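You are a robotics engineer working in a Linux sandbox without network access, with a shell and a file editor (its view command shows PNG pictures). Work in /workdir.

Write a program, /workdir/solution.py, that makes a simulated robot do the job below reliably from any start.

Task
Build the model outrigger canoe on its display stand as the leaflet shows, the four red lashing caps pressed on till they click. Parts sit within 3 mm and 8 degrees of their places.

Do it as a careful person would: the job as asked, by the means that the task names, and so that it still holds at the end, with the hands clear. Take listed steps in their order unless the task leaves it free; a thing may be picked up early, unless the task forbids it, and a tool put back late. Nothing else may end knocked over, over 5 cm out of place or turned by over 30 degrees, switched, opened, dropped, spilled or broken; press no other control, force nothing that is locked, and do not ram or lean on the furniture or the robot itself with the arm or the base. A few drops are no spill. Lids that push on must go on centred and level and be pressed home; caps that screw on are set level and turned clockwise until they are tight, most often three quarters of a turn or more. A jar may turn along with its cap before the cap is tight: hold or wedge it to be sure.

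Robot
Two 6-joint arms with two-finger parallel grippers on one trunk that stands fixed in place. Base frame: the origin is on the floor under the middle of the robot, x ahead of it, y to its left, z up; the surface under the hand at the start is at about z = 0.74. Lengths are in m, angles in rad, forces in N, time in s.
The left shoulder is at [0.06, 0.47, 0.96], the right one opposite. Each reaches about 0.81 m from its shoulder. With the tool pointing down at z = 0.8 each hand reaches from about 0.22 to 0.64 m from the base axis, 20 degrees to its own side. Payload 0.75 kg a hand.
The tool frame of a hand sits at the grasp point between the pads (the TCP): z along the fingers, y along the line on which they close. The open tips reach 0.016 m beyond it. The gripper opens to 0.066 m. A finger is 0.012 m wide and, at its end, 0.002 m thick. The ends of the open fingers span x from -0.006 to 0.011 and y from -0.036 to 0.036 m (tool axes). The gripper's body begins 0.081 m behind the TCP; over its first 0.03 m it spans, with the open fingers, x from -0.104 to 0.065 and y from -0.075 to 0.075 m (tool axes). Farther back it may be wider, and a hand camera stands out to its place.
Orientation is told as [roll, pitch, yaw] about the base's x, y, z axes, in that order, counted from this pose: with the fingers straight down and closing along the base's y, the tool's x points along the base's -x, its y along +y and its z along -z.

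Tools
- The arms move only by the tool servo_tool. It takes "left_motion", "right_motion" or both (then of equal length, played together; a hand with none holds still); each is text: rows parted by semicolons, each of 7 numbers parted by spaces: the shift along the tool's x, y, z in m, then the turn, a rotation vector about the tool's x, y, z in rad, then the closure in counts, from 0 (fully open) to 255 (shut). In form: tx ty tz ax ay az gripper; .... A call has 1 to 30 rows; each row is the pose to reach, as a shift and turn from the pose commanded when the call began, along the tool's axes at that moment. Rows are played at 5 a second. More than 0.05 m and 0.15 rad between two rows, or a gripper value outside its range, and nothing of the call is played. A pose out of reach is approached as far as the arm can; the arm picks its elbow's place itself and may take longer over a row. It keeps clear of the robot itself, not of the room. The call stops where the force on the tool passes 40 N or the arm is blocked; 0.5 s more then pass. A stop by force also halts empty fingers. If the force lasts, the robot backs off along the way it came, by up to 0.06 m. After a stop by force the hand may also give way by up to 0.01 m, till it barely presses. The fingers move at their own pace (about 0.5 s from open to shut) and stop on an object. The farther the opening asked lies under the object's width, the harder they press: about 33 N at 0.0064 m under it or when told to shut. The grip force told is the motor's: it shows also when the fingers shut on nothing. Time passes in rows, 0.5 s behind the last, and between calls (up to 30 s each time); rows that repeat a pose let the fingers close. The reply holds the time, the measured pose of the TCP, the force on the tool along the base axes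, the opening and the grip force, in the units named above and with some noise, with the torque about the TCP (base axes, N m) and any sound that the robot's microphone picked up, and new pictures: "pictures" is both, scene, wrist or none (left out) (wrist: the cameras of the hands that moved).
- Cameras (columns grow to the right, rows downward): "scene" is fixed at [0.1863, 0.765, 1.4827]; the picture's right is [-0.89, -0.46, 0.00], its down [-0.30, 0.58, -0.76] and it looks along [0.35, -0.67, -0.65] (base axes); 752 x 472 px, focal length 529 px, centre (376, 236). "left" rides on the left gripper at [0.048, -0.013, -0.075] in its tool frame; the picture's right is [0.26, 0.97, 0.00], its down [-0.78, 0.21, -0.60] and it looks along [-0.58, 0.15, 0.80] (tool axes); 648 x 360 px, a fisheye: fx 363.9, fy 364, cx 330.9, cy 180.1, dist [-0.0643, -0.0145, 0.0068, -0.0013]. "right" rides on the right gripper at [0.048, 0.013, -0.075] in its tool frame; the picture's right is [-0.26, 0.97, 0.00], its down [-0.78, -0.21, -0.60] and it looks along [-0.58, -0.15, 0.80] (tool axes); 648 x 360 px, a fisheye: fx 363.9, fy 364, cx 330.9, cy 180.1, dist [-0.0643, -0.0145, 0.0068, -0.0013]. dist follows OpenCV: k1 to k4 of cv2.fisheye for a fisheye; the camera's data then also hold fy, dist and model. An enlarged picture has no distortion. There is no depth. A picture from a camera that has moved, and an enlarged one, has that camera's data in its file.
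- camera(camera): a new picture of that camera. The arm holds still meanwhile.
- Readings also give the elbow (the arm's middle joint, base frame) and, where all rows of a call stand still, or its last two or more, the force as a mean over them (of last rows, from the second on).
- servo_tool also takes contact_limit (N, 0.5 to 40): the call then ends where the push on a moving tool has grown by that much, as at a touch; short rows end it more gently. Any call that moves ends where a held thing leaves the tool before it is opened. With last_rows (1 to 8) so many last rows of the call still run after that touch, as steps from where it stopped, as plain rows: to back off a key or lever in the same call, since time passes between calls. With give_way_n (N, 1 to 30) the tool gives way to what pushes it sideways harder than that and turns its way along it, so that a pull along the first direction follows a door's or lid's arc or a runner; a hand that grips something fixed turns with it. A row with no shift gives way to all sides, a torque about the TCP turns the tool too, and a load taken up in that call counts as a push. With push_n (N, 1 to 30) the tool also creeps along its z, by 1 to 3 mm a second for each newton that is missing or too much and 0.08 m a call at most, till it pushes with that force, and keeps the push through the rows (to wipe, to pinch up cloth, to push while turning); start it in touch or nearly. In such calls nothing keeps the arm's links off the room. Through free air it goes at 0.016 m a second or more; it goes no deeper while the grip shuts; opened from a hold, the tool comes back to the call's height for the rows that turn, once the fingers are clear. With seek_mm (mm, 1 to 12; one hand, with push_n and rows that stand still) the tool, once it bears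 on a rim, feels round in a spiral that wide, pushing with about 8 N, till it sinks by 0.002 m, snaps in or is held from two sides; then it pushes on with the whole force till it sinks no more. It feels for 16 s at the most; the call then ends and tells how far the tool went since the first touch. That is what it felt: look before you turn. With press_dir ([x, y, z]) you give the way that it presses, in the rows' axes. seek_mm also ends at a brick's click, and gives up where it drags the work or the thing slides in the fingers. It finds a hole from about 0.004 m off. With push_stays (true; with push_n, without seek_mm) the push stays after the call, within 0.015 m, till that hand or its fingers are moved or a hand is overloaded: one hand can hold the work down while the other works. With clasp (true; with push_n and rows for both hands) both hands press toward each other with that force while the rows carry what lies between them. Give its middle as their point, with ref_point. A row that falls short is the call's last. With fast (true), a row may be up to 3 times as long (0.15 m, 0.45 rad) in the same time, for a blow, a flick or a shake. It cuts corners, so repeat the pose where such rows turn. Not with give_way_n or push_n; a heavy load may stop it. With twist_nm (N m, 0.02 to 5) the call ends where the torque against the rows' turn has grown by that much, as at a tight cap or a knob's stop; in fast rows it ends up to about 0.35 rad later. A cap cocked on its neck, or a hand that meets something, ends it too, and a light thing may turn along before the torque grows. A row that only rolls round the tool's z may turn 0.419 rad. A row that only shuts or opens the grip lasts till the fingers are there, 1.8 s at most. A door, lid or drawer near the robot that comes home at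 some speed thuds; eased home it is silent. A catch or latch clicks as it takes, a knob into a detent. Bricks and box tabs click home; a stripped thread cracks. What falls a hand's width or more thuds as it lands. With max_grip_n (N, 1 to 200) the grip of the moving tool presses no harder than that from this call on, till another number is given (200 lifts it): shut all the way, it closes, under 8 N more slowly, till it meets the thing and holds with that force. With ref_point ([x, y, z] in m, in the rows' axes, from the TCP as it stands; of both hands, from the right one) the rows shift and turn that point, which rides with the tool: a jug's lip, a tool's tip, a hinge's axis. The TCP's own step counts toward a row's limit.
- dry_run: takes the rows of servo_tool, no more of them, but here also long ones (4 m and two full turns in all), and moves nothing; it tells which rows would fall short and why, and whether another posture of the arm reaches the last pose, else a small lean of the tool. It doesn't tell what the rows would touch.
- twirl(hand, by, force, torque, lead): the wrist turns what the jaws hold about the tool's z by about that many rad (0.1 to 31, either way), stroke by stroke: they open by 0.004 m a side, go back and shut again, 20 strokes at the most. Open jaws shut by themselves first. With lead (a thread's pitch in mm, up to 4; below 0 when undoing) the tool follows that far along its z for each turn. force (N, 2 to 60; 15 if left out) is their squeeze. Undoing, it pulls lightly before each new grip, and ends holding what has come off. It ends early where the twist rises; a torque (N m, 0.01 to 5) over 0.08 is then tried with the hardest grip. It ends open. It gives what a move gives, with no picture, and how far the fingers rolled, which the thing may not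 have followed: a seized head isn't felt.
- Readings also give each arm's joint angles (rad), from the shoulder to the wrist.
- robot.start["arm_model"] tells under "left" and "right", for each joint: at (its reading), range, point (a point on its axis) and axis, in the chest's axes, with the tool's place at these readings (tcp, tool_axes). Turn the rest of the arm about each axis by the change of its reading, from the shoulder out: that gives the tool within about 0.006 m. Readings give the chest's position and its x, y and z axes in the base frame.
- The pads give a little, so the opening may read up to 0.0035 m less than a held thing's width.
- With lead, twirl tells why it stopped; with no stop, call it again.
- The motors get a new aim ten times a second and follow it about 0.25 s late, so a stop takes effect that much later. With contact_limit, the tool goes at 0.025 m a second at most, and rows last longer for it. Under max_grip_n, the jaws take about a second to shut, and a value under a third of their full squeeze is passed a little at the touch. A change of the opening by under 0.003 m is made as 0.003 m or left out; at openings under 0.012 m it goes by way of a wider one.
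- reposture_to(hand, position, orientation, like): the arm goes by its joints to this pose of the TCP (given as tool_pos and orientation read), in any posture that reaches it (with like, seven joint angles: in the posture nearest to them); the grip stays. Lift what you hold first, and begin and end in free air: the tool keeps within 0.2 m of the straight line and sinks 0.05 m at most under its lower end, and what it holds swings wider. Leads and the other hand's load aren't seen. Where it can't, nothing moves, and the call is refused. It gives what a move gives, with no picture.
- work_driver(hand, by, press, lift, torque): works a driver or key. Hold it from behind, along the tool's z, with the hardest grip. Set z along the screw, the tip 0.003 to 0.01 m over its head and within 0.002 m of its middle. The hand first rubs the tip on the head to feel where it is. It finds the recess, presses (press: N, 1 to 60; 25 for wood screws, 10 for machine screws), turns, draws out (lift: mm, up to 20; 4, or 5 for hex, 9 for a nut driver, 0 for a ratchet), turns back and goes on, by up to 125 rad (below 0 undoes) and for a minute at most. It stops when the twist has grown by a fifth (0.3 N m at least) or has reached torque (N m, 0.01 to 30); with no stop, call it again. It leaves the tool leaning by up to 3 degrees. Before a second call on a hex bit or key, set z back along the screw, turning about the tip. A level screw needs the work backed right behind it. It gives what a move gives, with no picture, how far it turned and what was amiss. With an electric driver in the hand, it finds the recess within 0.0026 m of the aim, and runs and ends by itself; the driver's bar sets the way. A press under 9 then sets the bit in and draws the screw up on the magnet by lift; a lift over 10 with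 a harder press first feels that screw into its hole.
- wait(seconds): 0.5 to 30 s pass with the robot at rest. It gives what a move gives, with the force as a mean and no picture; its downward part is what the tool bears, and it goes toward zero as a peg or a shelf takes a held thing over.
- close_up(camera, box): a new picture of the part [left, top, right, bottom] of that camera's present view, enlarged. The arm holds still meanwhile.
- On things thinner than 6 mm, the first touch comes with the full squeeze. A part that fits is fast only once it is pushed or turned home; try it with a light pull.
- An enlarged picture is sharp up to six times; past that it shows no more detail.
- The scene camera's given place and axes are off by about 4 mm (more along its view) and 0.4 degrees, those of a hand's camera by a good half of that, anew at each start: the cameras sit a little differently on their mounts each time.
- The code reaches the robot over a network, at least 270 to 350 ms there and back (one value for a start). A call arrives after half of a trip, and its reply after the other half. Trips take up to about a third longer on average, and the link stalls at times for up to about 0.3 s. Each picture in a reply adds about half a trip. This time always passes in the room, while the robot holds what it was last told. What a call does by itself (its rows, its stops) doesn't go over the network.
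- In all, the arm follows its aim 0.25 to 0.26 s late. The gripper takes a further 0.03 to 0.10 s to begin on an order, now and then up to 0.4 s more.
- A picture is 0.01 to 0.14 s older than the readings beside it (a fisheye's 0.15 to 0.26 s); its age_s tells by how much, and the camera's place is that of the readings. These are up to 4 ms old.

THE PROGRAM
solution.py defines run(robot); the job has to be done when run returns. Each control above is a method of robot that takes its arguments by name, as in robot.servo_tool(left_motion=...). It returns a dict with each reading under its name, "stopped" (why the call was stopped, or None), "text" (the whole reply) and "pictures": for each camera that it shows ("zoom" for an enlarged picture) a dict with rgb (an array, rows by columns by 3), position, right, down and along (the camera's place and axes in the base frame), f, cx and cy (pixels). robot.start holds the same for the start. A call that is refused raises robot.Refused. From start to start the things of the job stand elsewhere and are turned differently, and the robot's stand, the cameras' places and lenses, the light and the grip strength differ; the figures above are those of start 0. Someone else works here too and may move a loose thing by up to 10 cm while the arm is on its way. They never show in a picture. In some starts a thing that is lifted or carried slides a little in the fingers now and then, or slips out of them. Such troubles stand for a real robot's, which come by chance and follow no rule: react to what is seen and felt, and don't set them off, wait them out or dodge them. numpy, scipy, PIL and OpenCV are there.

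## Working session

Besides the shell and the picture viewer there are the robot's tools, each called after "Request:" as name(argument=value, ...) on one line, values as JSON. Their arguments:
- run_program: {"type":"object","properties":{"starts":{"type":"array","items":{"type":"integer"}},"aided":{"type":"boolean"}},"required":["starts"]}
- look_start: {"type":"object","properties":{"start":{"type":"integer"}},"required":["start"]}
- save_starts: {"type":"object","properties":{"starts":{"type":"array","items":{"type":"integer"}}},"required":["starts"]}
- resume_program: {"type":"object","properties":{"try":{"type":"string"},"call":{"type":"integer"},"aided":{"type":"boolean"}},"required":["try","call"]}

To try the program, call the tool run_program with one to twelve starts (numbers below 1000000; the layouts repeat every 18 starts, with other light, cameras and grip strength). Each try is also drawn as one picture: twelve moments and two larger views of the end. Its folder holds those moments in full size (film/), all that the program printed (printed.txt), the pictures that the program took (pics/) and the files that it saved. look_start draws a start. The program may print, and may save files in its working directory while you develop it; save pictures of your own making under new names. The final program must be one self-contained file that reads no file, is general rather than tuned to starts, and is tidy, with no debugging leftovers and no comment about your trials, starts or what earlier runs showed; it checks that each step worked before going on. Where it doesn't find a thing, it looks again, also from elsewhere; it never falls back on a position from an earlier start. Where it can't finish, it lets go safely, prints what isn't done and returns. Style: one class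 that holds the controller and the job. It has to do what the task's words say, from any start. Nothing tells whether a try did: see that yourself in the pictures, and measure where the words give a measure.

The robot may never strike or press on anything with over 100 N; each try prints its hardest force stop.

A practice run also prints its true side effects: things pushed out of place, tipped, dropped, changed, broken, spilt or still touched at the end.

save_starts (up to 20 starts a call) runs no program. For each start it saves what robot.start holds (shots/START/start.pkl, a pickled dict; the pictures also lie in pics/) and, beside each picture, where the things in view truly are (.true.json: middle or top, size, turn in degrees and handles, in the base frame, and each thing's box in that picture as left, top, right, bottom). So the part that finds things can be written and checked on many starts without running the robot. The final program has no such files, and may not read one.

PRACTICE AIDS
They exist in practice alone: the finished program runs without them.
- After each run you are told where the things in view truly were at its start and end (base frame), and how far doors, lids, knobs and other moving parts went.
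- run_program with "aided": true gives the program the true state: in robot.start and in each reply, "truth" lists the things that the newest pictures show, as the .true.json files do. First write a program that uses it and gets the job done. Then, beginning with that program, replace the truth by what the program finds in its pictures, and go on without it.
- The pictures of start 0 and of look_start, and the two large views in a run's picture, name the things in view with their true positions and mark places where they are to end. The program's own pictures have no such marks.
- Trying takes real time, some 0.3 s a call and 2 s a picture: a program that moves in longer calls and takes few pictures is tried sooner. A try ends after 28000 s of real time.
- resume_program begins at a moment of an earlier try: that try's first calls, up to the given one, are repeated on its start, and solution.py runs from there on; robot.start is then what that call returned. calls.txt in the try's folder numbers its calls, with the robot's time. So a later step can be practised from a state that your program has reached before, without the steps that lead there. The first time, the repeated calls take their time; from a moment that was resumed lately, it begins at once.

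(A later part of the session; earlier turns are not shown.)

View /workdir/v/a.png

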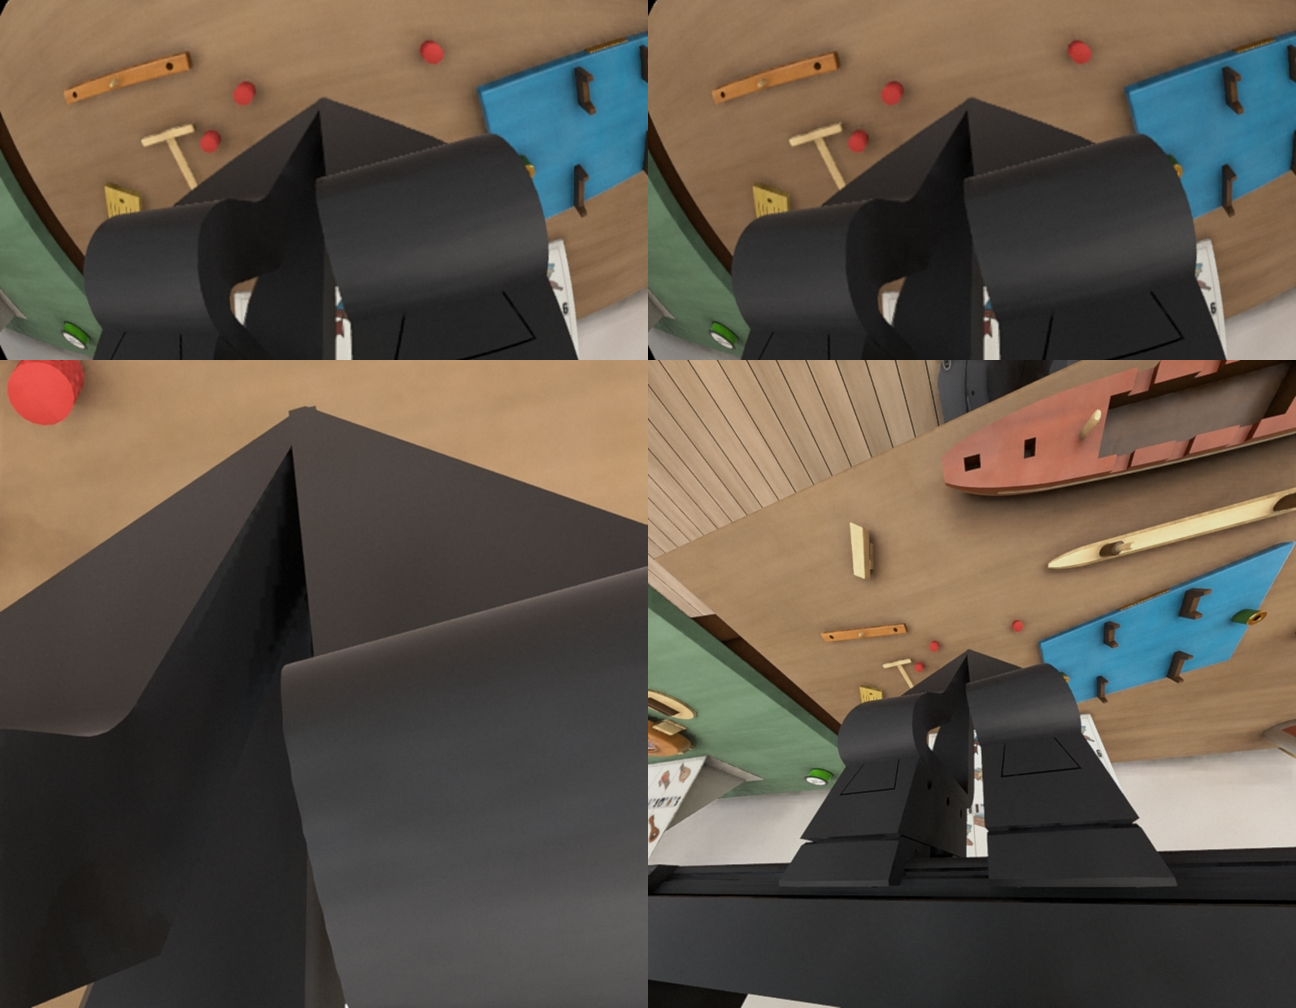

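```bash
mkdir -p /workdir/dev; cd /workdir
cat > dev/base.py <<'EOF'
import numpy as np, pickle, os
from scipy.spatial.transform import Rotation as Rot
DOWN=np.diag([-1.,1,-1])
def T_(R=np.eye(3),p=(0,0,0)):
    T=np.eye(4); T[:3,:3]=R; T[:3,3]=p; return T
def inv(T): return T_(T[:3,:3].T,-T[:3,:3].T@T[:3,3])
def rv(v): return Rot.from_rotvec(v).as_matrix()
def lg(R): return Rot.from_matrix(R).as_rotvec()
def rz(a): return rv([0,0,a])
def rpy(o): return Rot.from_euler('xyz',o).as_matrix()@DOWN
def to_rpy(R): return Rot.from_matrix(R@DOWN.T).as_euler('xyz')
def camT(p): 
    R=np.array([p['right'],p['down'],p['along']]).T
    u,s,vt=np.linalg.svd(R); return T_(u@vt,p['position'])
class Rig:
    def __init__(s,robot):
        s.r=robot; s.last=robot.start; s.log=[]
        s.cmd={h:T_(DOWN,robot.start[h+'_tool_pos']) for h in('left','right')}
        s.grip={'left':0,'right':0}
        s.mount={}
        for h in s.cmd:
            if h in robot.start.get('pictures',{}): s.mount[h]=inv(s.read(h))@camT(robot.start['pictures'][h])
    def read(s,h): return T_(rpy(s.last[h+'_orientation']),s.last[h+'_tool_pos'])
    def rows(s,h,poses,grip=None,**kw):
        if grip is not None: s.grip[h]=grip
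        I=inv(s.cmd[h]); out=[]
        for T in poses:
            D=I@T; out.append(' '.join('%.6f'%x for x in (*D[:3,3],*lg(D[:3,:3])))+' %d'%s.grip[h])
        s.last=s.r.servo_tool(**{h+'_motion':'; '.join(out)},**kw); s.cmd[h]=poses[-1]
        if s.last['stopped']: print('STOP',s.last['stopped']); s.cmd[h]=s.read(h)
        return s.last
    def line(s,A,B,step=0.04,astep=0.13):
        w=lg(A[:3,:3].T@B[:3,:3]); d=B[:3,3]-A[:3,3]
        n=int(max(1,np.ceil(np.linalg.norm(d)/step),np.ceil(np.linalg.norm(w)/astep)))
        return [T_(A[:3,:3]@rv(w*i/n),A[:3,3]+d*i/n) for i in range(1,n+1)]
    def move(s,h,*Ts,grip=None,step=0.04,hold=1,**kw):
        P=[];A=s.cmd[h]
        for T in Ts: P+=s.line(A,T,step); A=T
        P+=[A]*hold
        for i in range(0,len(P),30): s.rows(h,P[i:i+30],grip,**kw)
        return s.last
    def via(s,h,T,z=0.98,**kw):
        A=s.cmd[h].copy(); A[2,3]=max(A[2,3],z); B=T.copy(); B[2,3]=max(B[2,3],z)
        return s.move(h,A,B,T,**kw)
    def shot(s,cam,box=None,tag=''):
        r=s.r.camera(camera=cam) if box is None else s.r.close_up(camera=cam,box=[int(round(b)) for b in box])
        p=r['pictures'][cam if box is None else 'zoom']
        s.log.append(dict(tag=tag,cam=cam,pic=p,read={k:v for k,v in s.last.items() if k not in('pictures','text')},cmd={k:v.copy() for k,v in s.cmd.items()},truth=r.get('truth')))
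        return p
    def save(s): pickle.dump(s.log,open('log.pkl','wb'))
def fish(p,X):
    T=camT(p); c=(np.atleast_2d(X)-T[:3,3])@T[:3,:3]
    r=np.hypot(c[:,0],c[:,1]); th=np.arctan2(r,c[:,2]); k=p['dist']
    td=th*(1+k[0]*th**2+k[1]*th**4+k[2]*th**6+k[3]*th**8)
    return np.c_[p['cx']+p['f']*td*c[:,0]/r,p['cy']+p['fy']*td*c[:,1]/r]
EOF
cat > solution.py <<'EOF'
import sys; sys.path.insert(0,'/workdir/dev')
from base import *
import json
def run(robot):
    g=Rig(robot)
    th={}
    for t in robot.start['truth']: th.setdefault(t['name'],[]).append(t)
    print(g.mount)
    def view(h,P,d,yaw,pitch,tag,half=110):
        # tool pitched so that the point lies on the camera's axis (a little above the middle), d away
        R=rz(yaw)@rv([0,pitch,0])@DOWN
        M=g.mount[h]; ray=np.array([0,-0.2,1.]); ray/=np.linalg.norm(ray)
        pt=M[:3,3]+M[:3,:3]@ray*d
        T=T_(R,np.array(P)-R@pt)
        g.via(h,T,z=0.93)
        print(tag,T[:3,3],g.last[h+'_tool_pos'],g.last[h+'_joint angles'])
        g.shot(h,[331-half,max(0,108-half*0.9),331+half,min(360,max(0,108-half*0.9)+2*(108-max(0,108-half*0.9)))],tag)
    def c(n,i=0): return np.array(th[n][i]['centre'])
    g.move('left',T_(DOWN,[0.3,0.35,1.08]))
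    S=c('canoe display stand')
    for yaw,pitch,d in[(0,0.45,0.3),(0,0,0.3),(0.9,0,0.3)]:
        view('right',S,d,yaw,pitch,'stand',170)
    for dy in(-0.11,-0.04,0.05):
        view('right',S+[0,dy,0],0.19,0.6,0,'stand')
        view('right',S+[0,dy,0],0.19,1.5,-0.2,'stand')
    H=c('canoe hull')
    for dy in(-0.14,-0.05,0.05,0.14):
        view('right',H+[0,dy,0.01],0.2,0,0.45,'hull')
        view('right',H+[0,dy,0.01],0.2,0,-0.3,'hull')
    F=c('outrigger float')
    for dy in(-0.09,0.0):
        view('right',F+[0,dy,0.0],0.2,0,0.45,'float')
        view('right',F+[0,dy,0.0],0.2,0,-0.3,'float')
    for n,i,d in[('outrigger boom',0,0.22),('canoe seat',1,0.15),('bamboo platform',0,0.25)]:
        for yaw,pitch in[(0,0.45),(0,-0.3),(1.3,-0.3)]:
            view('right',c(n,i),d,yaw,pitch,n,140 if 'seat' not in n else 100)
    g.via('right',T_(DOWN,[0.3,-0.35,1.05]))
    for n,i,d in[('tiki figure',0,0.16),('carved prow',0,0.16),('tall stern post',0,0.2),('paddle',1,0.22)]:
        for yaw,pitch in[(0,0.45),(0,-0.3),(-1.0,-0.2)]:
            view('left',c(n,i),d,yaw,pitch,n,100)
    g.save()
EOF
```

```text
(no output)
```

Request:
run_program(starts=[2], aided=true)

```text
start 2: the program ran to its end; ended at 146 s after 86 calls; force stops 0; side effects: none; picture: runs/005_start2/film.png
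truly, at the start (base frame, m): canoe display stand middle [0.568, 0.05, 0.758], turned -90.0 degrees; canoe hull middle [0.359, 0.063, 0.769], turned 91.0 degrees; outrigger float middle [0.431, 0.082, 0.769], turned -90.0 degrees; outrigger boom middle [0.575, -0.213, 0.749], turned -83.0 degrees; outrigger boom middle [0.559, -0.259, 0.749], turned -94.0 degrees; canoe seat middle [0.693, -0.2, 0.751], turned -146.0 degrees; canoe seat middle [0.385, -0.295, 0.751], turned 6.0 degrees; canoe seat middle [0.577, -0.156, 0.751], turned 123.0 degrees; bamboo platform middle [0.519, -0.486, 0.749], turned 25.0 degrees; tiki figure middle [0.596, 0.23, 0.764], turned -164.0 degrees; little drum middle [0.684, 0.31, 0.755], turned -43.0 degrees; carved prow middle [0.336, 0.328, 0.746], turned -85.0 degrees; tall stern post middle [0.51, 0.462, 0.791], turned -90.0 degrees; paddle middle [0.435, 0.45, 0.799], turned -90.0 degrees; paddle middle [0.435, 0.37, 0.799], turned -90.0 degrees; large beige sail middle [0.61, 0.443, 0.873], turned -90.0 degrees
truly, at the end (base frame, m): canoe display stand middle [0.568, 0.05, 0.758], turned -90.0 degrees; canoe hull middle [0.359, 0.063, 0.769], turned 91.0 degrees; outrigger float middle [0.431, 0.082, 0.769], turned -90.0 degrees; outrigger boom middle [0.575, -0.213, 0.749], turned -83.0 degrees; outrigger boom middle [0.559, -0.259, 0.749], turned -94.0 degrees; canoe seat middle [0.693, -0.2, 0.751], turned -146.0 degrees; canoe seat middle [0.385, -0.295, 0.751], turned 6.0 degrees; canoe seat middle [0.577, -0.156, 0.751], turned 123.0 degrees; bamboo platform middle [0.519, -0.486, 0.749], turned 25.0 degrees; tiki figure middle [0.596, 0.23, 0.764], turned -164.0 degrees; little drum middle [0.684, 0.31, 0.755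], turned -43.0 degrees; carved prow middle [0.336, 0.328, 0.746], turned -85.0 degrees; tall stern post middle [0.51, 0.462, 0.791], turned -90.0 degrees; paddle middle [0.435, 0.45, 0.799], turned -90.0 degrees; paddle middle [0.435, 0.37, 0.799], turned -90.0 degrees; large beige sail middle [0.61, 0.443, 0.873], turned -90.0 degrees
334, 0.975] [0.356, 0.126, 0.0, 1.707, 0.054, 1.442, 0.344]
outrigger boom [ 0.49603511 -0.20177783  0.85403533] [0.3145, -0.334, 0.9253] [0.761, -0.365, 0.0, 2.546, -0.726, 0.62, 1.293]
outrigger boom [ 0.54306377 -0.28608535  0.85403533] [0.3622, -0.4193, 0.9363] [-0.03, -0.293, 0.0, 2.395, 0.475, 0.716, -1.688]
canoe seat [ 0.39735687 -0.29134917  0.81210473] [0.2382, -0.4229, 0.8549] [0.22, -0.195, 0.0, 2.557, 0.045, 0.918, 0.187]
canoe seat [ 0.35239003 -0.29134917  0.80413257] [0.1635, -0.4244, 0.952] [1.258, -1.171, 0.0, 2.745, -0.442, 1.424, 1.299]
canoe seat [ 0.37275908 -0.32544501  0.80413257] [0.1856, -0.4607, 0.9575] [-0.546, -0.939, 0.0, 2.651, 0.382, 1.375, -1.932]
bamboo platform [ 0.53344479 -0.47153298  0.90949613] [0.3278, -0.6036, 1.0853] [-0.396, -0.028, 0.0, 1.546, -0.106, 1.888, -0.424]
bamboo platform [ 0.42016871 -0.47153298  0.87627936] [0.22, -0.607, 1.0326] [-1.1, -0.684, 0.0, 2.318, 0.428, 1.319, -1.162]
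bamboo platform [ 0.47862293 -0.57735979  0.87627936] [0.277, -0.7113, 1.0411] [-1.054, -0.044, 0.0, 1.735, 0.356, 1.593, -2.396]
tiki figure [0.60867034 0.22495167 0.83407088] [0.5235, 0.2566, 0.975] [0.382, 0.991, 0.0, 0.276, 0.152, 2.178, 0.447]
tiki figure [0.55750771 0.22495167 0.82390668] [0.5209, 0.2578, 0.9837] [0.382, 0.993, 0.0, 0.244, 0.157, 2.21, 0.454]
tiki figure [0.57428978 0.25446812 0.82745021] [0.521, 0.2579, 0.9835] [0.382, 0.995, 0.0, 0.239, 0.157, 2.211, 0.454]
carved prow [0.34867034 0.32295167 0.81607088] [0.5211, 0.2579, 0.981] [0.382, 0.998, 0.0, 0.244, 0.157, 2.21, 0.454]
carved prow [0.29750771 0.32295167 0.80590668] [0.5198, 0.2585, 0.9761] [0.382, 1.002, 0.0, 0.257, 0.157, 2.211, 0.454]
carved prow [0.31428978 0.35246812 0.80945021] [0.5191, 0.2586, 0.9763] [0.382, 0.998, 0.0, 0.265, 0.157, 2.21, 0.452]
tall stern post [0.52344807 0.45252919 0.90081804] [0.5193, 0.259, 0.9769] [0.38, 0.998, 0.0, 0.264, 0.157, 2.211, 0.452]
tall stern post [0.44498357 0.45252919 0.88051937] [0.5163, 0.2601, 0.986] [0.38, 0.96, 0.0, 0.307, 0.157, 2.201, 0.45]
tall stern post [0.47190625 0.50379878 0.88656295] [0.5162, 0.2602, 0.9864] [0.38, 0.955, 0.0, 0.316, 0.157, 2.196, 0.45]
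paddle [0.44883693 0.35831795 0.92869163] [0.5159, 0.2612, 0.9906] [0.379, 0.956, 0.0, 0.297, 0.157, 2.21, 0.45]
paddle [0.35672149 0.35831795 0.90332571] [0.4285, 0.2611, 0.9658] [0.628, 0.047, 0.0, 1.897, -0.318, 0.866, 0.799]
paddle [0.38871448 0.4204641  0.91061933] [0.4585, 0.3238, 0.9858] [0.305, 0.058, 0.0, 1.785, 0.117, 1.005, -0.756]
```

```bash
cd /workdir; cut -c1-200 runs/005_start2/printed.txt | head -40; python3 -c "
import pickle
L=pickle.load(open('runs/005_start2/log.pkl','rb'))
for l in L[:6]:
    print([ (k,v) for k,v in l['read'].items() if not k.startswith('left') and k not in('truth',)][:30]); print()
" | cut -c1-900
```

```text
{'left': array([[ 0.2555029 , -0.77505627, -0.57793257,  0.0472839 ],
       [ 0.96680774,  0.20418898,  0.15358924, -0.01264157],
       [-0.00103284, -0.59799218,  0.80150127, -0.07590773],
       [ 0.        ,  0.        ,  0.        ,  1.        ]]), 'right': array([[-0.25511179, -0.77595528, -0.57689807,  0.04657592],
       [ 0.96691104, -0.20535073, -0.1513741 ,  0.01257346],
       [-0.00100691, -0.59642643,  0.80266712, -0.07521092],
       [ 0.        ,  0.        ,  0.        ,  1.        ]])}
stand [0.58348875 0.06987512 0.96819183] [0.3682, -0.0634, 1.0567] [0.88, 0.808, 0.0, 0.314, 0.126, 2.108, 0.939]
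stand [0.4905206  0.06987512 0.9540037 ] [0.2804, -0.0659, 0.997] [1.19, 0.302, 0.0, 1.403, -0.283, 1.374, 1.234]
stand [0.50426931 0.00166287 0.9540037 ] [0.2951, -0.1302, 1.008] [1.096, 0.11, 0.0, 1.637, -0.284, 1.29, 0.255]
stand [ 0.53709116 -0.07148034  0.85455834] [0.3541, -0.203, 0.9377] [0.85, 0.075, 0.0, 1.93, -0.279, 0.944, 0.386]
stand [ 0.55646776 -0.10984702  0.84627768] [0.377, -0.2418, 0.9342] [0.635, -0.023, 0.0, 2.086, -0.035, 0.702, -0.876]
stand [ 0.53709116 -0.00148034  0.85455834] [0.3555, -0.135, 0.9356] [0.956, 0.243, 0.0, 1.707, -0.288, 1.028, 0.478]
stand [ 0.55646776 -0.03984702  0.84627768] [0.375, -0.1713, 0.9344] [0.792, 0.11, 0.0, 1.915, -0.11, 0.75, -0.67]
stand [0.53709116 0.08851966 0.85455834] [0.35, -0.0416, 0.9372] [1.075, 0.49, 0.0, 1.311, -0.278, 1.204, 0.552]
stand [0.55646776 0.05015298 0.84627768] [0.3743, -0.0807, 0.9365] [0.944, 0.316, 0.0, 1.611, -0.173, 0.867, -0.497]
hull [ 0.37240083 -0.06794107  0.88980043] [0.1867, -0.2016, 0.921] [1.047, -0.047, 0.0, 2.117, 0.136, 1.141, 0.979]
hull [ 0.29327937 -0.06794107  0.86920597] [0.1172, -0.1995, 0.8769] [1.778, 0.028, 0.0, 2.353, -0.712, 1.025, 2.239]
hull [0.37240083 0.02205893 0.88980043] [0.1871, -0.1115, 0.9204] [1.162, 0.197, 0.0, 1.801, 0.138, 1.199, 1.103]
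hull [0.29327937 0.02205893 0.86920597] [0.1181, -0.1109, 0.8778] [1.724, 0.255, 0.0, 2.016, -0.689, 1.086, 2.119]
hull [0.37240083 0.12205893 0.88980043] [0.1867, -0.0121, 0.9198] [1.246, 0.492, 0.0, 1.342, 0.133, 1.356, 1.21]
hull [0.29327937 0.12205893 0.86920597] [0.1154, -0.0113, 0.8758] [1.696, 0.524, 0.0, 1.571, -0.646, 1.21, 1.983]
hull [0.37240083 0.21205893 0.88980043] [0.1868, 0.0783, 0.9194] [1.295, 0.887, 0.0, 0.639, 0.136, 1.655, 1.306]
hull [0.29327937 0.21205893 0.86920597] [0.1129, 0.0797, 0.8751] [1.681, 0.838, 0.0, 0.993, -0.607, 1.417, 1.808]
float [0.44440083 0.00105893 0.87980043] [0.2588, -0.1333, 0.9337] [0.977, 0.229, 0.0, 1.709, 0.124, 1.286, 0.935]
float [0.36527937 0.00105893 0.85920597] [0.1902, -0.1327, 0.8894] [1.522, 0.161, 0.0, 2.108, -0.749, 0.983, 1.981]
float [0.44440083 0.09105893 0.87980043] [0.258, -0.0404, 0.9312] [1.087, 0.487, 0.0, 1.314, 0.126, 1.407, 1.059]
float [0.36527937 0.09105893 0.85920597] [0.1875, -0.0419, 0.8884] [1.538, 0.408, 0.0, 1.723, -0.691, 1.1, 1.892]
outrigger boom [ 0.58881841 -0.20177783  0.87967871] [0.3936, -0.334, 0.975] [0.356, 0.126, 0.0, 1.707, 0.054, 1.442, 0.344]
outrigger boom [ 0.49603511 -0.20177783  0.85403533] [0.3145, -0.334, 0.9253] [0.761, -0.365, 0.0, 2.546, -0.726, 0.62, 1.293]
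outrigger boom [ 0.54306377 -0.28608535  0.85403533] [0.3622, -0.4193, 0.9363] [-0.03, -0.293, 0.0, 2.395, 0.475, 0.716, -1.688]
canoe seat [ 0.39735687 -0.29134917  0.81210473] [0.2382, -0.4229, 0.8549] [0.22, -0.195, 0.0, 2.557, 0.045, 0.918, 0.187]
canoe seat [ 0.35239003 -0.29134917  0.80413257] [0.1635, -0.4244, 0.952] [1.258, -1.171, 0.0, 2.745, -0.442, 1.424, 1.299]
canoe seat [ 0.37275908 -0.32544501  0.80413257] [0.1856, -0.4607, 0.9575] [-0.546, -0.939, 0.0, 2.651, 0.382, 1.375, -1.932]
bamboo platform [ 0.53344479 -0.47153298  0.90949613] [0.3278, -0.6036, 1.0853] [-0.396, -0.028, 0.0, 1.546, -0.106, 1.888, -0.424]
bamboo platform [ 0.42016871 -0.47153298  0.87627936] [0.22, -0.607, 1.0326] [-1.1, -0.684, 0.0, 2.318, 0.428, 1.319, -1.162]
bamboo platform [ 0.47862293 -0.57735979  0.87627936] [0.277, -0.7113, 1.0411] [-1.054, -0.044, 0.0, 1.735, 0.356, 1.593, -2.396]
tiki figure [0.60867034 0.22495167 0.83407088] [0.5235, 0.2566, 0.975] [0.382, 0.991, 0.0, 0.276, 0.152, 2.178, 0.447]
tiki figure [0.55750771 0.22495167 0.82390668] [0.5209, 0.2578, 0.9837] [0.382, 0.993, 0.0, 0.244, 0.157, 2.21, 0.454]
tiki figure [0.57428978 0.25446812 0.82745021] [0.521, 0.2579, 0.9835] [0.382, 0.995, 0.0, 0.239, 0.157, 2.211, 0.454]
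[('stopped', None), ('t', 4.3), ('right_tool_pos', [0.3682, -0.0634, 1.0567]), ('right_orientation', [-0.004, 0.141, 0.0]), ('right_contact_force', [1.5, 1.9, 5.1]), ('right_ft_torque', [-0.3, 0.12, -0.03]), ('right_grip_width', 0.066), ('right_finger_force', 0.1), ('right_joint angles', [0.88, 0.808, 0.0, 0.314, 0.126, 2.108, 0.939]), ('right_elbow', [0.2239, -0.271, 1.124]), ('right hand out of reach, approached as far as the arm can', 'row 5 (row 5: the arm is stretched; short by 0.031 m and 0.035 rad)'), ("right joints allow a turn about the tool's z of", [2.094, -4.014]), ('chest position', [0.0002, -0.0001, 0.96]), ('chest axes', [[1.0, 0.0, 0.0], [0.0, 1.0, 0.0], [0.0, 0.0, 1.0]])]

[('stopped', None), ('t', 7.2), ('right_tool_pos', [0.2804, -0.0659, 0.997]), ('right_orientation', [-0.04, -0.285, 0.01]), ('right_contact_force', [2.0, 3.8, -4.2]), ('right_mean force', [5.7, 12.74, 0.43]), ('right_ft_torque', [-0.17, 0.19, -0.04]), ('right_grip_width', 0.066), ('right_finger_force', 0.0), ('right_joint angles', [1.19, 0.302, 0.0, 1.403, -0.283, 1.374, 1.234]), ('right_elbow', [0.1139, -0.3339, 1.2291]), ("right joints allow a turn about the tool's z of", [1.745, -4.189]), ('chest position', [0.0002, -0.0001, 0.96]), ('chest axes', [[1.0, 0.0, 0.0], [0.0, 1.0, 0.0], [0.0, 0.0, 1.0]])]

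[('stopped', None), ('t', 10.6), ('right_tool_pos', [0.2951, -0.1302, 1.008]), ('right_orientation', [-0.249, -0.162, 0.925]), ('right_contact_force', [7.5, 16.4, 3.6]), ('right_mean force', [7.27, 16.4, 3.68]), ('right_ft_torque', [-0.33, 0.02, -0.06]), ('right_grip_width', 0.066), ('right_finger_force', 0.0), ('right_joint angles', [1.096, 0.11, 0.0, 1.637, -0.284, 1.29, 0.255]), ('right_elbow', [0.1021, -0.388, 1.2521]), ("right joints allow a turn about the tool's z of", [2.793, -3.316]), ('chest position', [0.0002, -0.0001, 0.96]), ('chest axes', [[1.0, 0.0, 0.0], [0.0, 1.0, 0.0], [0.0, 0.0, 1.0]])]

[('stopped', None), ('t', 13.3), ('right_tool_pos', [0.3541, -0.203, 0.9377]), ('right_orientation', [-0.175, -0.255, 0.628]), ('right_contact_force', [0.9, 3.7, 7.3]), ('right_ft_torque', [-0.2, 0.26, -0.11]), ('right_grip_width', 0.066), ('right_finger_force', 0.0), ('right_joint angles', [0.85, 0.075, 0.0, 1.93, -0.279, 0.944, 0.386]), ('right_elbow', [0.1139, -0.408, 1.255]), ("right joints allow a turn about the tool's z of", [2.618, -3.316]), ('chest position', [0.0002, -0.0001, 0.96]), ('chest axes', [[1.0, 0.0, 0.0], [0.0, 1.0, 0.0], [0.0, 0.0, 1.0]])]

[('stopped', None), ('t', 17.5), ('right_tool_pos', [0.377, -0.2418, 0.9342]), ('right_orientation', [-0.315, -0.215, 1.567]), ('right_contact_force', [1.6, 2.6, 7.0]), ('right_ft_torque', [-0.29, 0.21, 0.02]), ('right_grip_width', 0.066), ('right_finger_force', 0.1), ('right_joint angles', [0.635, -0.023, 0.0, 2.086, -0.035, 0.702, -0.876]), ('right_elbow', [0.102, -0.4389, 1.261]), ("right joints allow a turn about the tool's z of", [3.84, -2.094]), ('chest position', [0.0002, -0.0001, 0.96]), ('chest axes', [[1.0, 0.0, 0.0], [0.0, 1.0, 0.0], [0.0, 0.0, 1.0]])]

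[('stopped', None), ('t', 21.7), ('right_tool_pos', [0.3555, -0.135, 0.9356]), ('right_orientation', [-0.174, -0.253, 0.628]), ('right_contact_force', [1.5, 3.0, 5.8]), ('right_ft_torque', [-0.29, 0.25, -0.09]), ('right_grip_width', 0.066), ('right_finger_force', 0.1), ('right_joint angles', [0.956, 0.243, 0.0, 1.707, -0.288, 1.028, 0.478]), ('right_elbow', [0.135, -0.3639, 1.237]), ("right joints allow a turn about the tool's z of", [2.443, -3.491]), ('chest position', [0.0002, -0.0001, 0.96]), ('chest axes', [[1.0, 0.0, 0.0], [0.0, 1.0, 0.0], [0.0, 0.0, 1.0]])]
```

```bash
cd /workdir; cat >> dev/base.py <<'EOF'
# ---- kinematics
L1=np.hypot(0.06,0.3); A1=np.arctan2(0.06,0.3); L2=0.3; L3=0.2
SIDE={'left':-1,'right':1}
RANGE=np.array([[-3.054,3.054],[-1.815,1.2217],[0.035,3.1067],[-3.054,3.054],[-1.8326,2.199],[-3.054,3.054]])
def ry(a): return rv([0,a,0])
def shoulder(h): return np.array([0.06,-0.47*SIDE[h],0.96])
def fk(h,q,full=False):
    s=SIDE[h]; R=rz(s*q[0]); p=shoulder(h); ax=[np.array([0,0,s*1.])]; pt=[p]
    ax.append(R[:,1]); pt.append(p)
    R=R@ry(q[1]); p=p+R@[0.06,0,0.3]; ax.append(R[:,1]); pt.append(p)
    R=R@ry(q[2]); p=p+R[:,2]*L2; ax.append(s*R[:,2]); pt.append(p)
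    R=R@rz(s*q[3]); ax.append(R[:,1]); pt.append(p)
    R=R@ry(q[4]); ax.append(s*R[:,2]); pt.append(p)
    R=R@rz(s*q[5]); p=p+R[:,2]*L3
    if full:
        J=np.array([np.r_[np.cross(a,p-o),a] for a,o in zip(ax,pt)]).T
        return T_(R,p),J,pt
    return T_(R,p)
def ik(h,T,reach=0.598):
    s=SIDE[h]; w=T[:3,3]-T[:3,2]*L3-shoulder(h); d=np.linalg.norm(w)
    if d>reach or d<0.1: return None
    az=np.arctan2(w[1],w[0]); tv=np.arctan2(np.hypot(w[0],w[1]),w[2])
    a=np.arccos((L1**2+d*d-L2**2)/(2*L1*d)); b=np.arccos((L2**2+d*d-L1**2)/(2*L2*d))
    q2=tv-a-A1; q3=tv+b-q2
    R=(rz(az)@ry(q2+q3)).T@T[:3,:3]
    q5=np.arccos(np.clip(R[2,2],-1,1)); q4=np.arctan2(R[1,2],R[0,2]); q6=np.arctan2(R[2,1],-R[2,0])
    q=np.array([s*az,q2,q3,s*q4,q5,s*q6])
    return q if np.all(q>RANGE[:,0]+0.03) and np.all(q<RANGE[:,1]-0.03) else None
def q6(r,h): return np.delete(np.array(r[h+'_joint angles']),2)
EOF
cd dev; python3 -c "
from base import *
import json
L=pickle.load(open('../runs/005_start2/log.pkl','rb'))
np.set_printoptions(precision=4,suppress=True,linewidth=150)
for l in L[::5]:
  for h in('left','right'):
    r=l['read']; T=T_(rpy(r[h+'_orientation']),r[h+'_tool_pos']); F=fk(h,q6(r,h)); q=ik(h,T,0.606)
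    print(h,(F[:3,3]-T[:3,3])*1000,lg(F[:3,:3].T@T[:3,:3]),None if q is None else q-q6(r,h))
for s in range(18):
    d={}
    for c in ['scene','left','right']:
        for t in json.load(open(f'../shots/{s}/pics/000_{c}.true.json'))['things']:
            d[(t['name'],tuple(t['centre']))]=t
    f=lambda n:' '.join('(%.2f %.2f %d%s)'%(*t['centre'][:2],t['yaw'],'/%d'%t['tilt'] if t['tilt'] else '') for t in d.values() if n in t['name'])
    print(s,'ST',f('stand'),'H',f('hull'),'F',f('float'),'pl',f('platf'),'tk',f('tiki'),'dr',f('drum'),'pr',f('prow'),'sp',f('stern'))
"
```

```text
left [ 0.2487 -0.0551 -0.3091] [ 0.001  -0.0027 -0.0002] [ 0.0004 -0.0026  0.0013 -0.0003 -0.0016  0.0006]
right [ 0.3403  0.5203 -0.618 ] [ 0.0025 -0.0008  0.0006] [ 0.0007 -0.0009 -0.0007 -0.0023  0.003   0.0003]
left [ 0.166  -0.3078 -0.6332] [ 0.0015 -0.0026 -0.0002] [-0.0008 -0.0027  0.0004  0.0001 -0.0006 -0.0007]
right [ 0.5003 -0.1169 -0.6825] [-0.0005 -0.0017  0.0016] [ 0.0012 -0.0024  0.0013 -0.0004 -0.0003  0.0028]
left [ 0.4282 -0.3387  0.1785] [ 0.0008 -0.0002 -0.0002] [-0.0008 -0.0021  0.0025  0.0006 -0.0009 -0.0006]
right [ 0.0486  0.063  -0.4468] [-0.0019 -0.0004  0.0016] [ 0.0007 -0.0023  0.0011 -0.001  -0.0001  0.0021]
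left [ 0.4176 -0.3835 -0.1534] [ 0.0003 -0.0013 -0.0002] [-0.0003 -0.0026  0.0018 -0.0003 -0.0006 -0.0002]
right [ 0.2943  0.0075 -0.9606] [-0.0018 -0.0013 -0.0003] [ 0.0008 -0.0035  0.0033 -0.0008 -0.002   0.0004]
left [ 0.4957 -0.2727 -0.1174] [-0.0006 -0.0005 -0.0002] [ 0.0005 -0.002   0.0014 -0.0008  0.0004  0.0006]
right [ 0.203   0.0621 -0.8031] [-0.0026 -0.0016 -0.0002] [ 0.001  -0.0027  0.0021 -0.0022 -0.001   0.0013]
left [ 0.1939 -0.0721  0.1201] [-0.      0.0004 -0.0002] [-0.     -0.0005  0.0008  0.0001 -0.      0.0002]
right [0.3147 0.3761 0.1485] [0.0011 0.     0.0011] [ 0.0052 -0.0014  0.0007 -0.0009  0.004   0.0057]
left [ 0.2689  0.2867 -0.1527] [-0.0009  0.0017 -0.0004] None
right [ 0.0443  0.0115 -0.0144] [ 0.0007 -0.0006  0.0018] None
left [ 0.018  -0.09   -0.4759] [ 0.001  -0.0012 -0.0016] None
right [ 0.0565 -0.2972  0.3086] [-0.0015 -0.0011 -0.0016] None
left [ 0.3821 -0.0632 -0.3228] [-0.0005 -0.0005 -0.0022] [ 0.0009 -0.0015  0.0009 -0.0011  0.0008  0.0036]
right [-0.1515  0.0715  0.04  ] [-0.0001 -0.0011  0.0004] None
0 ST (0.60 0.04 -78) H (0.36 -0.02 -95) F (0.44 0.03 -91) pl (0.65 -0.53 -31) tk (0.46 0.27 -43) dr (0.37 0.38 145) pr (0.38 0.27 66/90) sp (0.51 0.41 -90/2)
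1 ST (0.64 0.09 -95) H (0.41 0.07 -93) F (0.48 0.12 -95) pl (0.66 -0.44 148) tk (0.60 0.39 85) dr (0.40 0.51 40) pr (0.56 0.32 -90/19) sp (0.56 0.46 -90/2)
2 ST (0.57 0.05 -90) H (0.36 0.06 91) F (0.43 0.08 -90) pl (0.52 -0.49 25) tk (0.60 0.23 -164) dr (0.68 0.31 -43) pr (0.34 0.33 -85/90) sp (0.51 0.46 -90/2)
3 ST (0.58 0.11 -98) H (0.37 0.10 -90) F (0.43 0.10 -86) pl (0.61 -0.37 33/10) tk (0.38 0.56 -90) dr (0.30 0.27 92) pr (0.55 0.40 -114/90) sp (0.51 0.51 -90/2)
4 ST (0.52 0.05 -90) H (0.32 0.03 -87) F (0.38 0.08 -91) pl (0.53 -0.43 -66/4) tk (0.43 0.25 -78) dr (0.30 0.27 162) pr (0.52 0.23 158/90) sp (0.46 0.46 -90/2)
5 ST (0.66 0.18 -5) H (0.37 0.14 -93) F (0.45 0.17 -92) pl (0.60 -0.30 1) tk (0.48 0.39 -34) dr (0.35 0.47 163) pr (0.67 0.48 -141/90) sp (0.51 0.51 -90/2)
6 ST (0.49 0.00 -89) H (0.28 -0.10 -91) F (0.34 0.01 -92) pl (0.56 -0.46 -93/13) tk (0.43 0.23 -106) dr (0.56 0.30 -178) pr (0.40 0.52 170/90) sp (0.41 0.41 -90/2)
7 ST (0.54 0.01 -94) H (0.32 0.00 -90) F (0.38 0.03 -89) pl (0.49 -0.46 -175) tk (0.50 0.46 -160) dr (0.32 0.37 -172) pr (0.26 0.12 95/90) sp (0.46 0.41 -90/2)
8 ST (0.57 0.00 -90) H (0.36 0.03 -90) F (0.43 0.04 -83) pl (0.57 -0.47 67/1) tk (0.41 0.25 98) dr (0.65 0.22 86) pr (0.56 0.18 -5/90) sp (0.51 0.41 -90/2)
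9 ST (0.63 0.11 -96) H (0.41 0.05 -90) F (0.47 0.07 -86) pl (0.67 -0.41 -124/3) tk (0.61 0.42 -107) dr (0.43 0.52 29) pr (0.42 0.33 166/90) sp (0.56 0.46 -90/2)
10 ST (0.52 0.04 -85) H (0.30 0.13 -92) F (0.38 0.01 -97) pl (0.47 -0.38 180/4) tk (0.50 0.27 -27) dr (0.36 0.51 70) pr (0.29 0.52 170/90) sp (0.46 0.46 -90/2)
11 ST (0.54 -0.00 73) H (0.32 0.08 -87) F (0.39 0.05 -90) pl (0.56 -0.37 1) tk (0.58 0.20 -90) dr (0.44 0.21 -82) pr (0.40 0.55 -113/90) sp (0.46 0.46 -90/2)
12 ST (0.54 -0.03 -102) H (0.32 -0.04 -90) F (0.39 -0.04 -89) pl (0.51 -0.44 -9) tk (0.27 0.02 5) dr (0.37 0.20 -98) pr (0.29 0.32 -134/90) sp (0.46 0.36 -90/2)
13 ST (0.65 0.10 177) H (0.32 0.06 -90) F (0.41 0.07 -78) pl (0.54 -0.28 -9) tk (0.50 0.23 87) dr (0.27 0.08 -19) pr (0.32 0.53 -163/90) sp (0.46 0.46 -90/2)
14 ST (0.53 0.07 -88) H (0.32 0.09 -88) F (0.40 0.07 -92) pl (0.56 -0.34 13) tk (0.67 0.33 -99) dr (0.41 0.26 -27) pr (0.53 0.57 -29/90) sp (0.46 0.46 -90/2)
15 ST (0.51 -0.01 -91) H (0.30 -0.01 98) F (0.39 0.00 -90) pl (0.58 -0.49 -127) tk (0.40 0.44 91) dr (0.68 0.35 53) pr (0.66 0.08 -145/90) sp (0.46 0.41 -90/2)
16 ST (0.51 -0.08 -92) H (0.29 -0.11 -91) F (0.36 -0.03 -88) pl (0.56 -0.50 1) tk (0.30 0.18 142) dr (0.50 0.35 58) pr (0.67 -0.16 87/90) sp (0.46 0.31 -90/2)
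17 ST (0.54 0.08 -95) H (0.31 0.16 -94) F (0.40 0.13 -91) pl (0.51 -0.44 81/1) tk (0.64 0.43 -146) dr (0.51 0.28 -80) pr (0.29 0.43 -124/90) sp (0.46 0.46 -90/2)
```

```bash
cd /workdir
cat > solution.py <<'EOF'
import sys; sys.path.insert(0,'/workdir/dev')
from base import *
import json
def run(robot):
    g=Rig(robot)
    th={}
    for t in robot.start['truth']: th.setdefault(t['name'],[]).append(t)
    def view(h,P,d,yaw,pitch,tag,half=110):
        R=rz(yaw)@rv([0,pitch,0])@DOWN
        M=g.mount[h]; ray=np.array([0,-0.2,1.]); ray/=np.linalg.norm(ray)
        pt=M[:3,3]+M[:3,:3]@ray*d
        T=T_(R,np.array(P)-R@pt)
        A=g.cmd[h].copy(); A[2,3]=max(A[2,3],0.93); B=T.copy(); B[2,3]=max(B[2,3],0.93)
        if np.linalg.norm(A[:2,3]-B[:2,3])<0.1: A=g.cmd[h]; B=T
        if any(ik(h,X) is None for X in g.line(g.cmd[h],A)+g.line(A,B)+g.line(B,T)) or T[2,3]<0.775:
            print('skip',tag,yaw,pitch); return
        g.move(h,A,B,T,hold=2)
        if any('out of reach' in k for k in g.last): print(g.last['text']); raise SystemExit
        print(tag,np.round(T[:3,3],4),g.last[h+'_tool_pos'])
        g.shot(h,[331-half,max(0,108-half*0.9),331+half,216-max(0,108-half*0.9)],f'{tag} {yaw} {pitch}')
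    def c(n,i=0): return np.array(th[n][i]['centre'])
    for h,y in(('left',0.35),('right',-0.35)):
        g.last=robot.reposture_to(hand=h,position=[0.35,y,1.06],orientation=[0,0,0]); g.cmd[h]=T_(DOWN,[0.35,y,1.06])
    S=c('canoe display stand')
    for yaw,pitch,d in[(0,-0.3,0.3),(0.8,-0.3,0.3),(0.8,0,0.3)]:
        view('right',S,d,yaw,pitch,'stand',170)
    for dy in(-0.12,-0.05):
        view('right',S+[0,dy,0],0.19,0.3,-0.2,'stand')
        view('right',S+[0,dy,0],0.19,1.57,-0.5,'stand')
    H=c('canoe hull')
    for dy in(-0.15,-0.06,0.0,0.06,0.15):
        view('right',H+[0,dy,0.01],0.2,0,0.5,'hull')
        view('right',H+[0,dy,0.01],0.2,0,-0.6,'hull')
    view('right',H+[0,-0.15,0.01],0.2,1.57,-0.5,'hull')
    view('right',H+[0,-0.0,0.01],0.2,1.57,-0.1,'hull')
    F=c('outrigger float')
    for dy in(-0.09,-0.02):
        view('right',F+[0,dy,0.0],0.2,0,0.4,'float')
        view('right',F+[0,dy,0.0],0.2,3.0 if 0 else 0,-0.2,'float')
    view('right',F+[0,-0.09,0.0],0.2,1.57,-0.5,'float')
    for n,i,d in[('outrigger boom',0,0.22),('canoe seat',1,0.15),('bamboo platform',0,0.25)]:
        y0=np.radians(th[n][i]['yaw']); y0=(y0+np.pi/4)%(np.pi/2)-np.pi/4
        for yaw,pitch in[(y0,0.5),(y0,-0.5),(y0+1.57,-0.5)]:
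            view('right',c(n,i),d,yaw,pitch,n,140 if 'seat' not in n else 100)
    g.via('right',T_(DOWN,[0.3,-0.35,1.05]))
    g.move('left',T_(DOWN,[0.3,0.2,1.05]))
    for n,i,d in[('tiki figure',0,0.16),('little drum',0,0.16),('paddle',1,0.22),('tall stern post',0,0.2),('carved prow',0,0.16)]:
        for yaw,pitch in[(0,0.5),(0,-0.5),(-1.0,-0.3)]:
            view('left',c(n,i),d,yaw,pitch,n,100)
    g.save()
EOF
```

```text
(no output)
```

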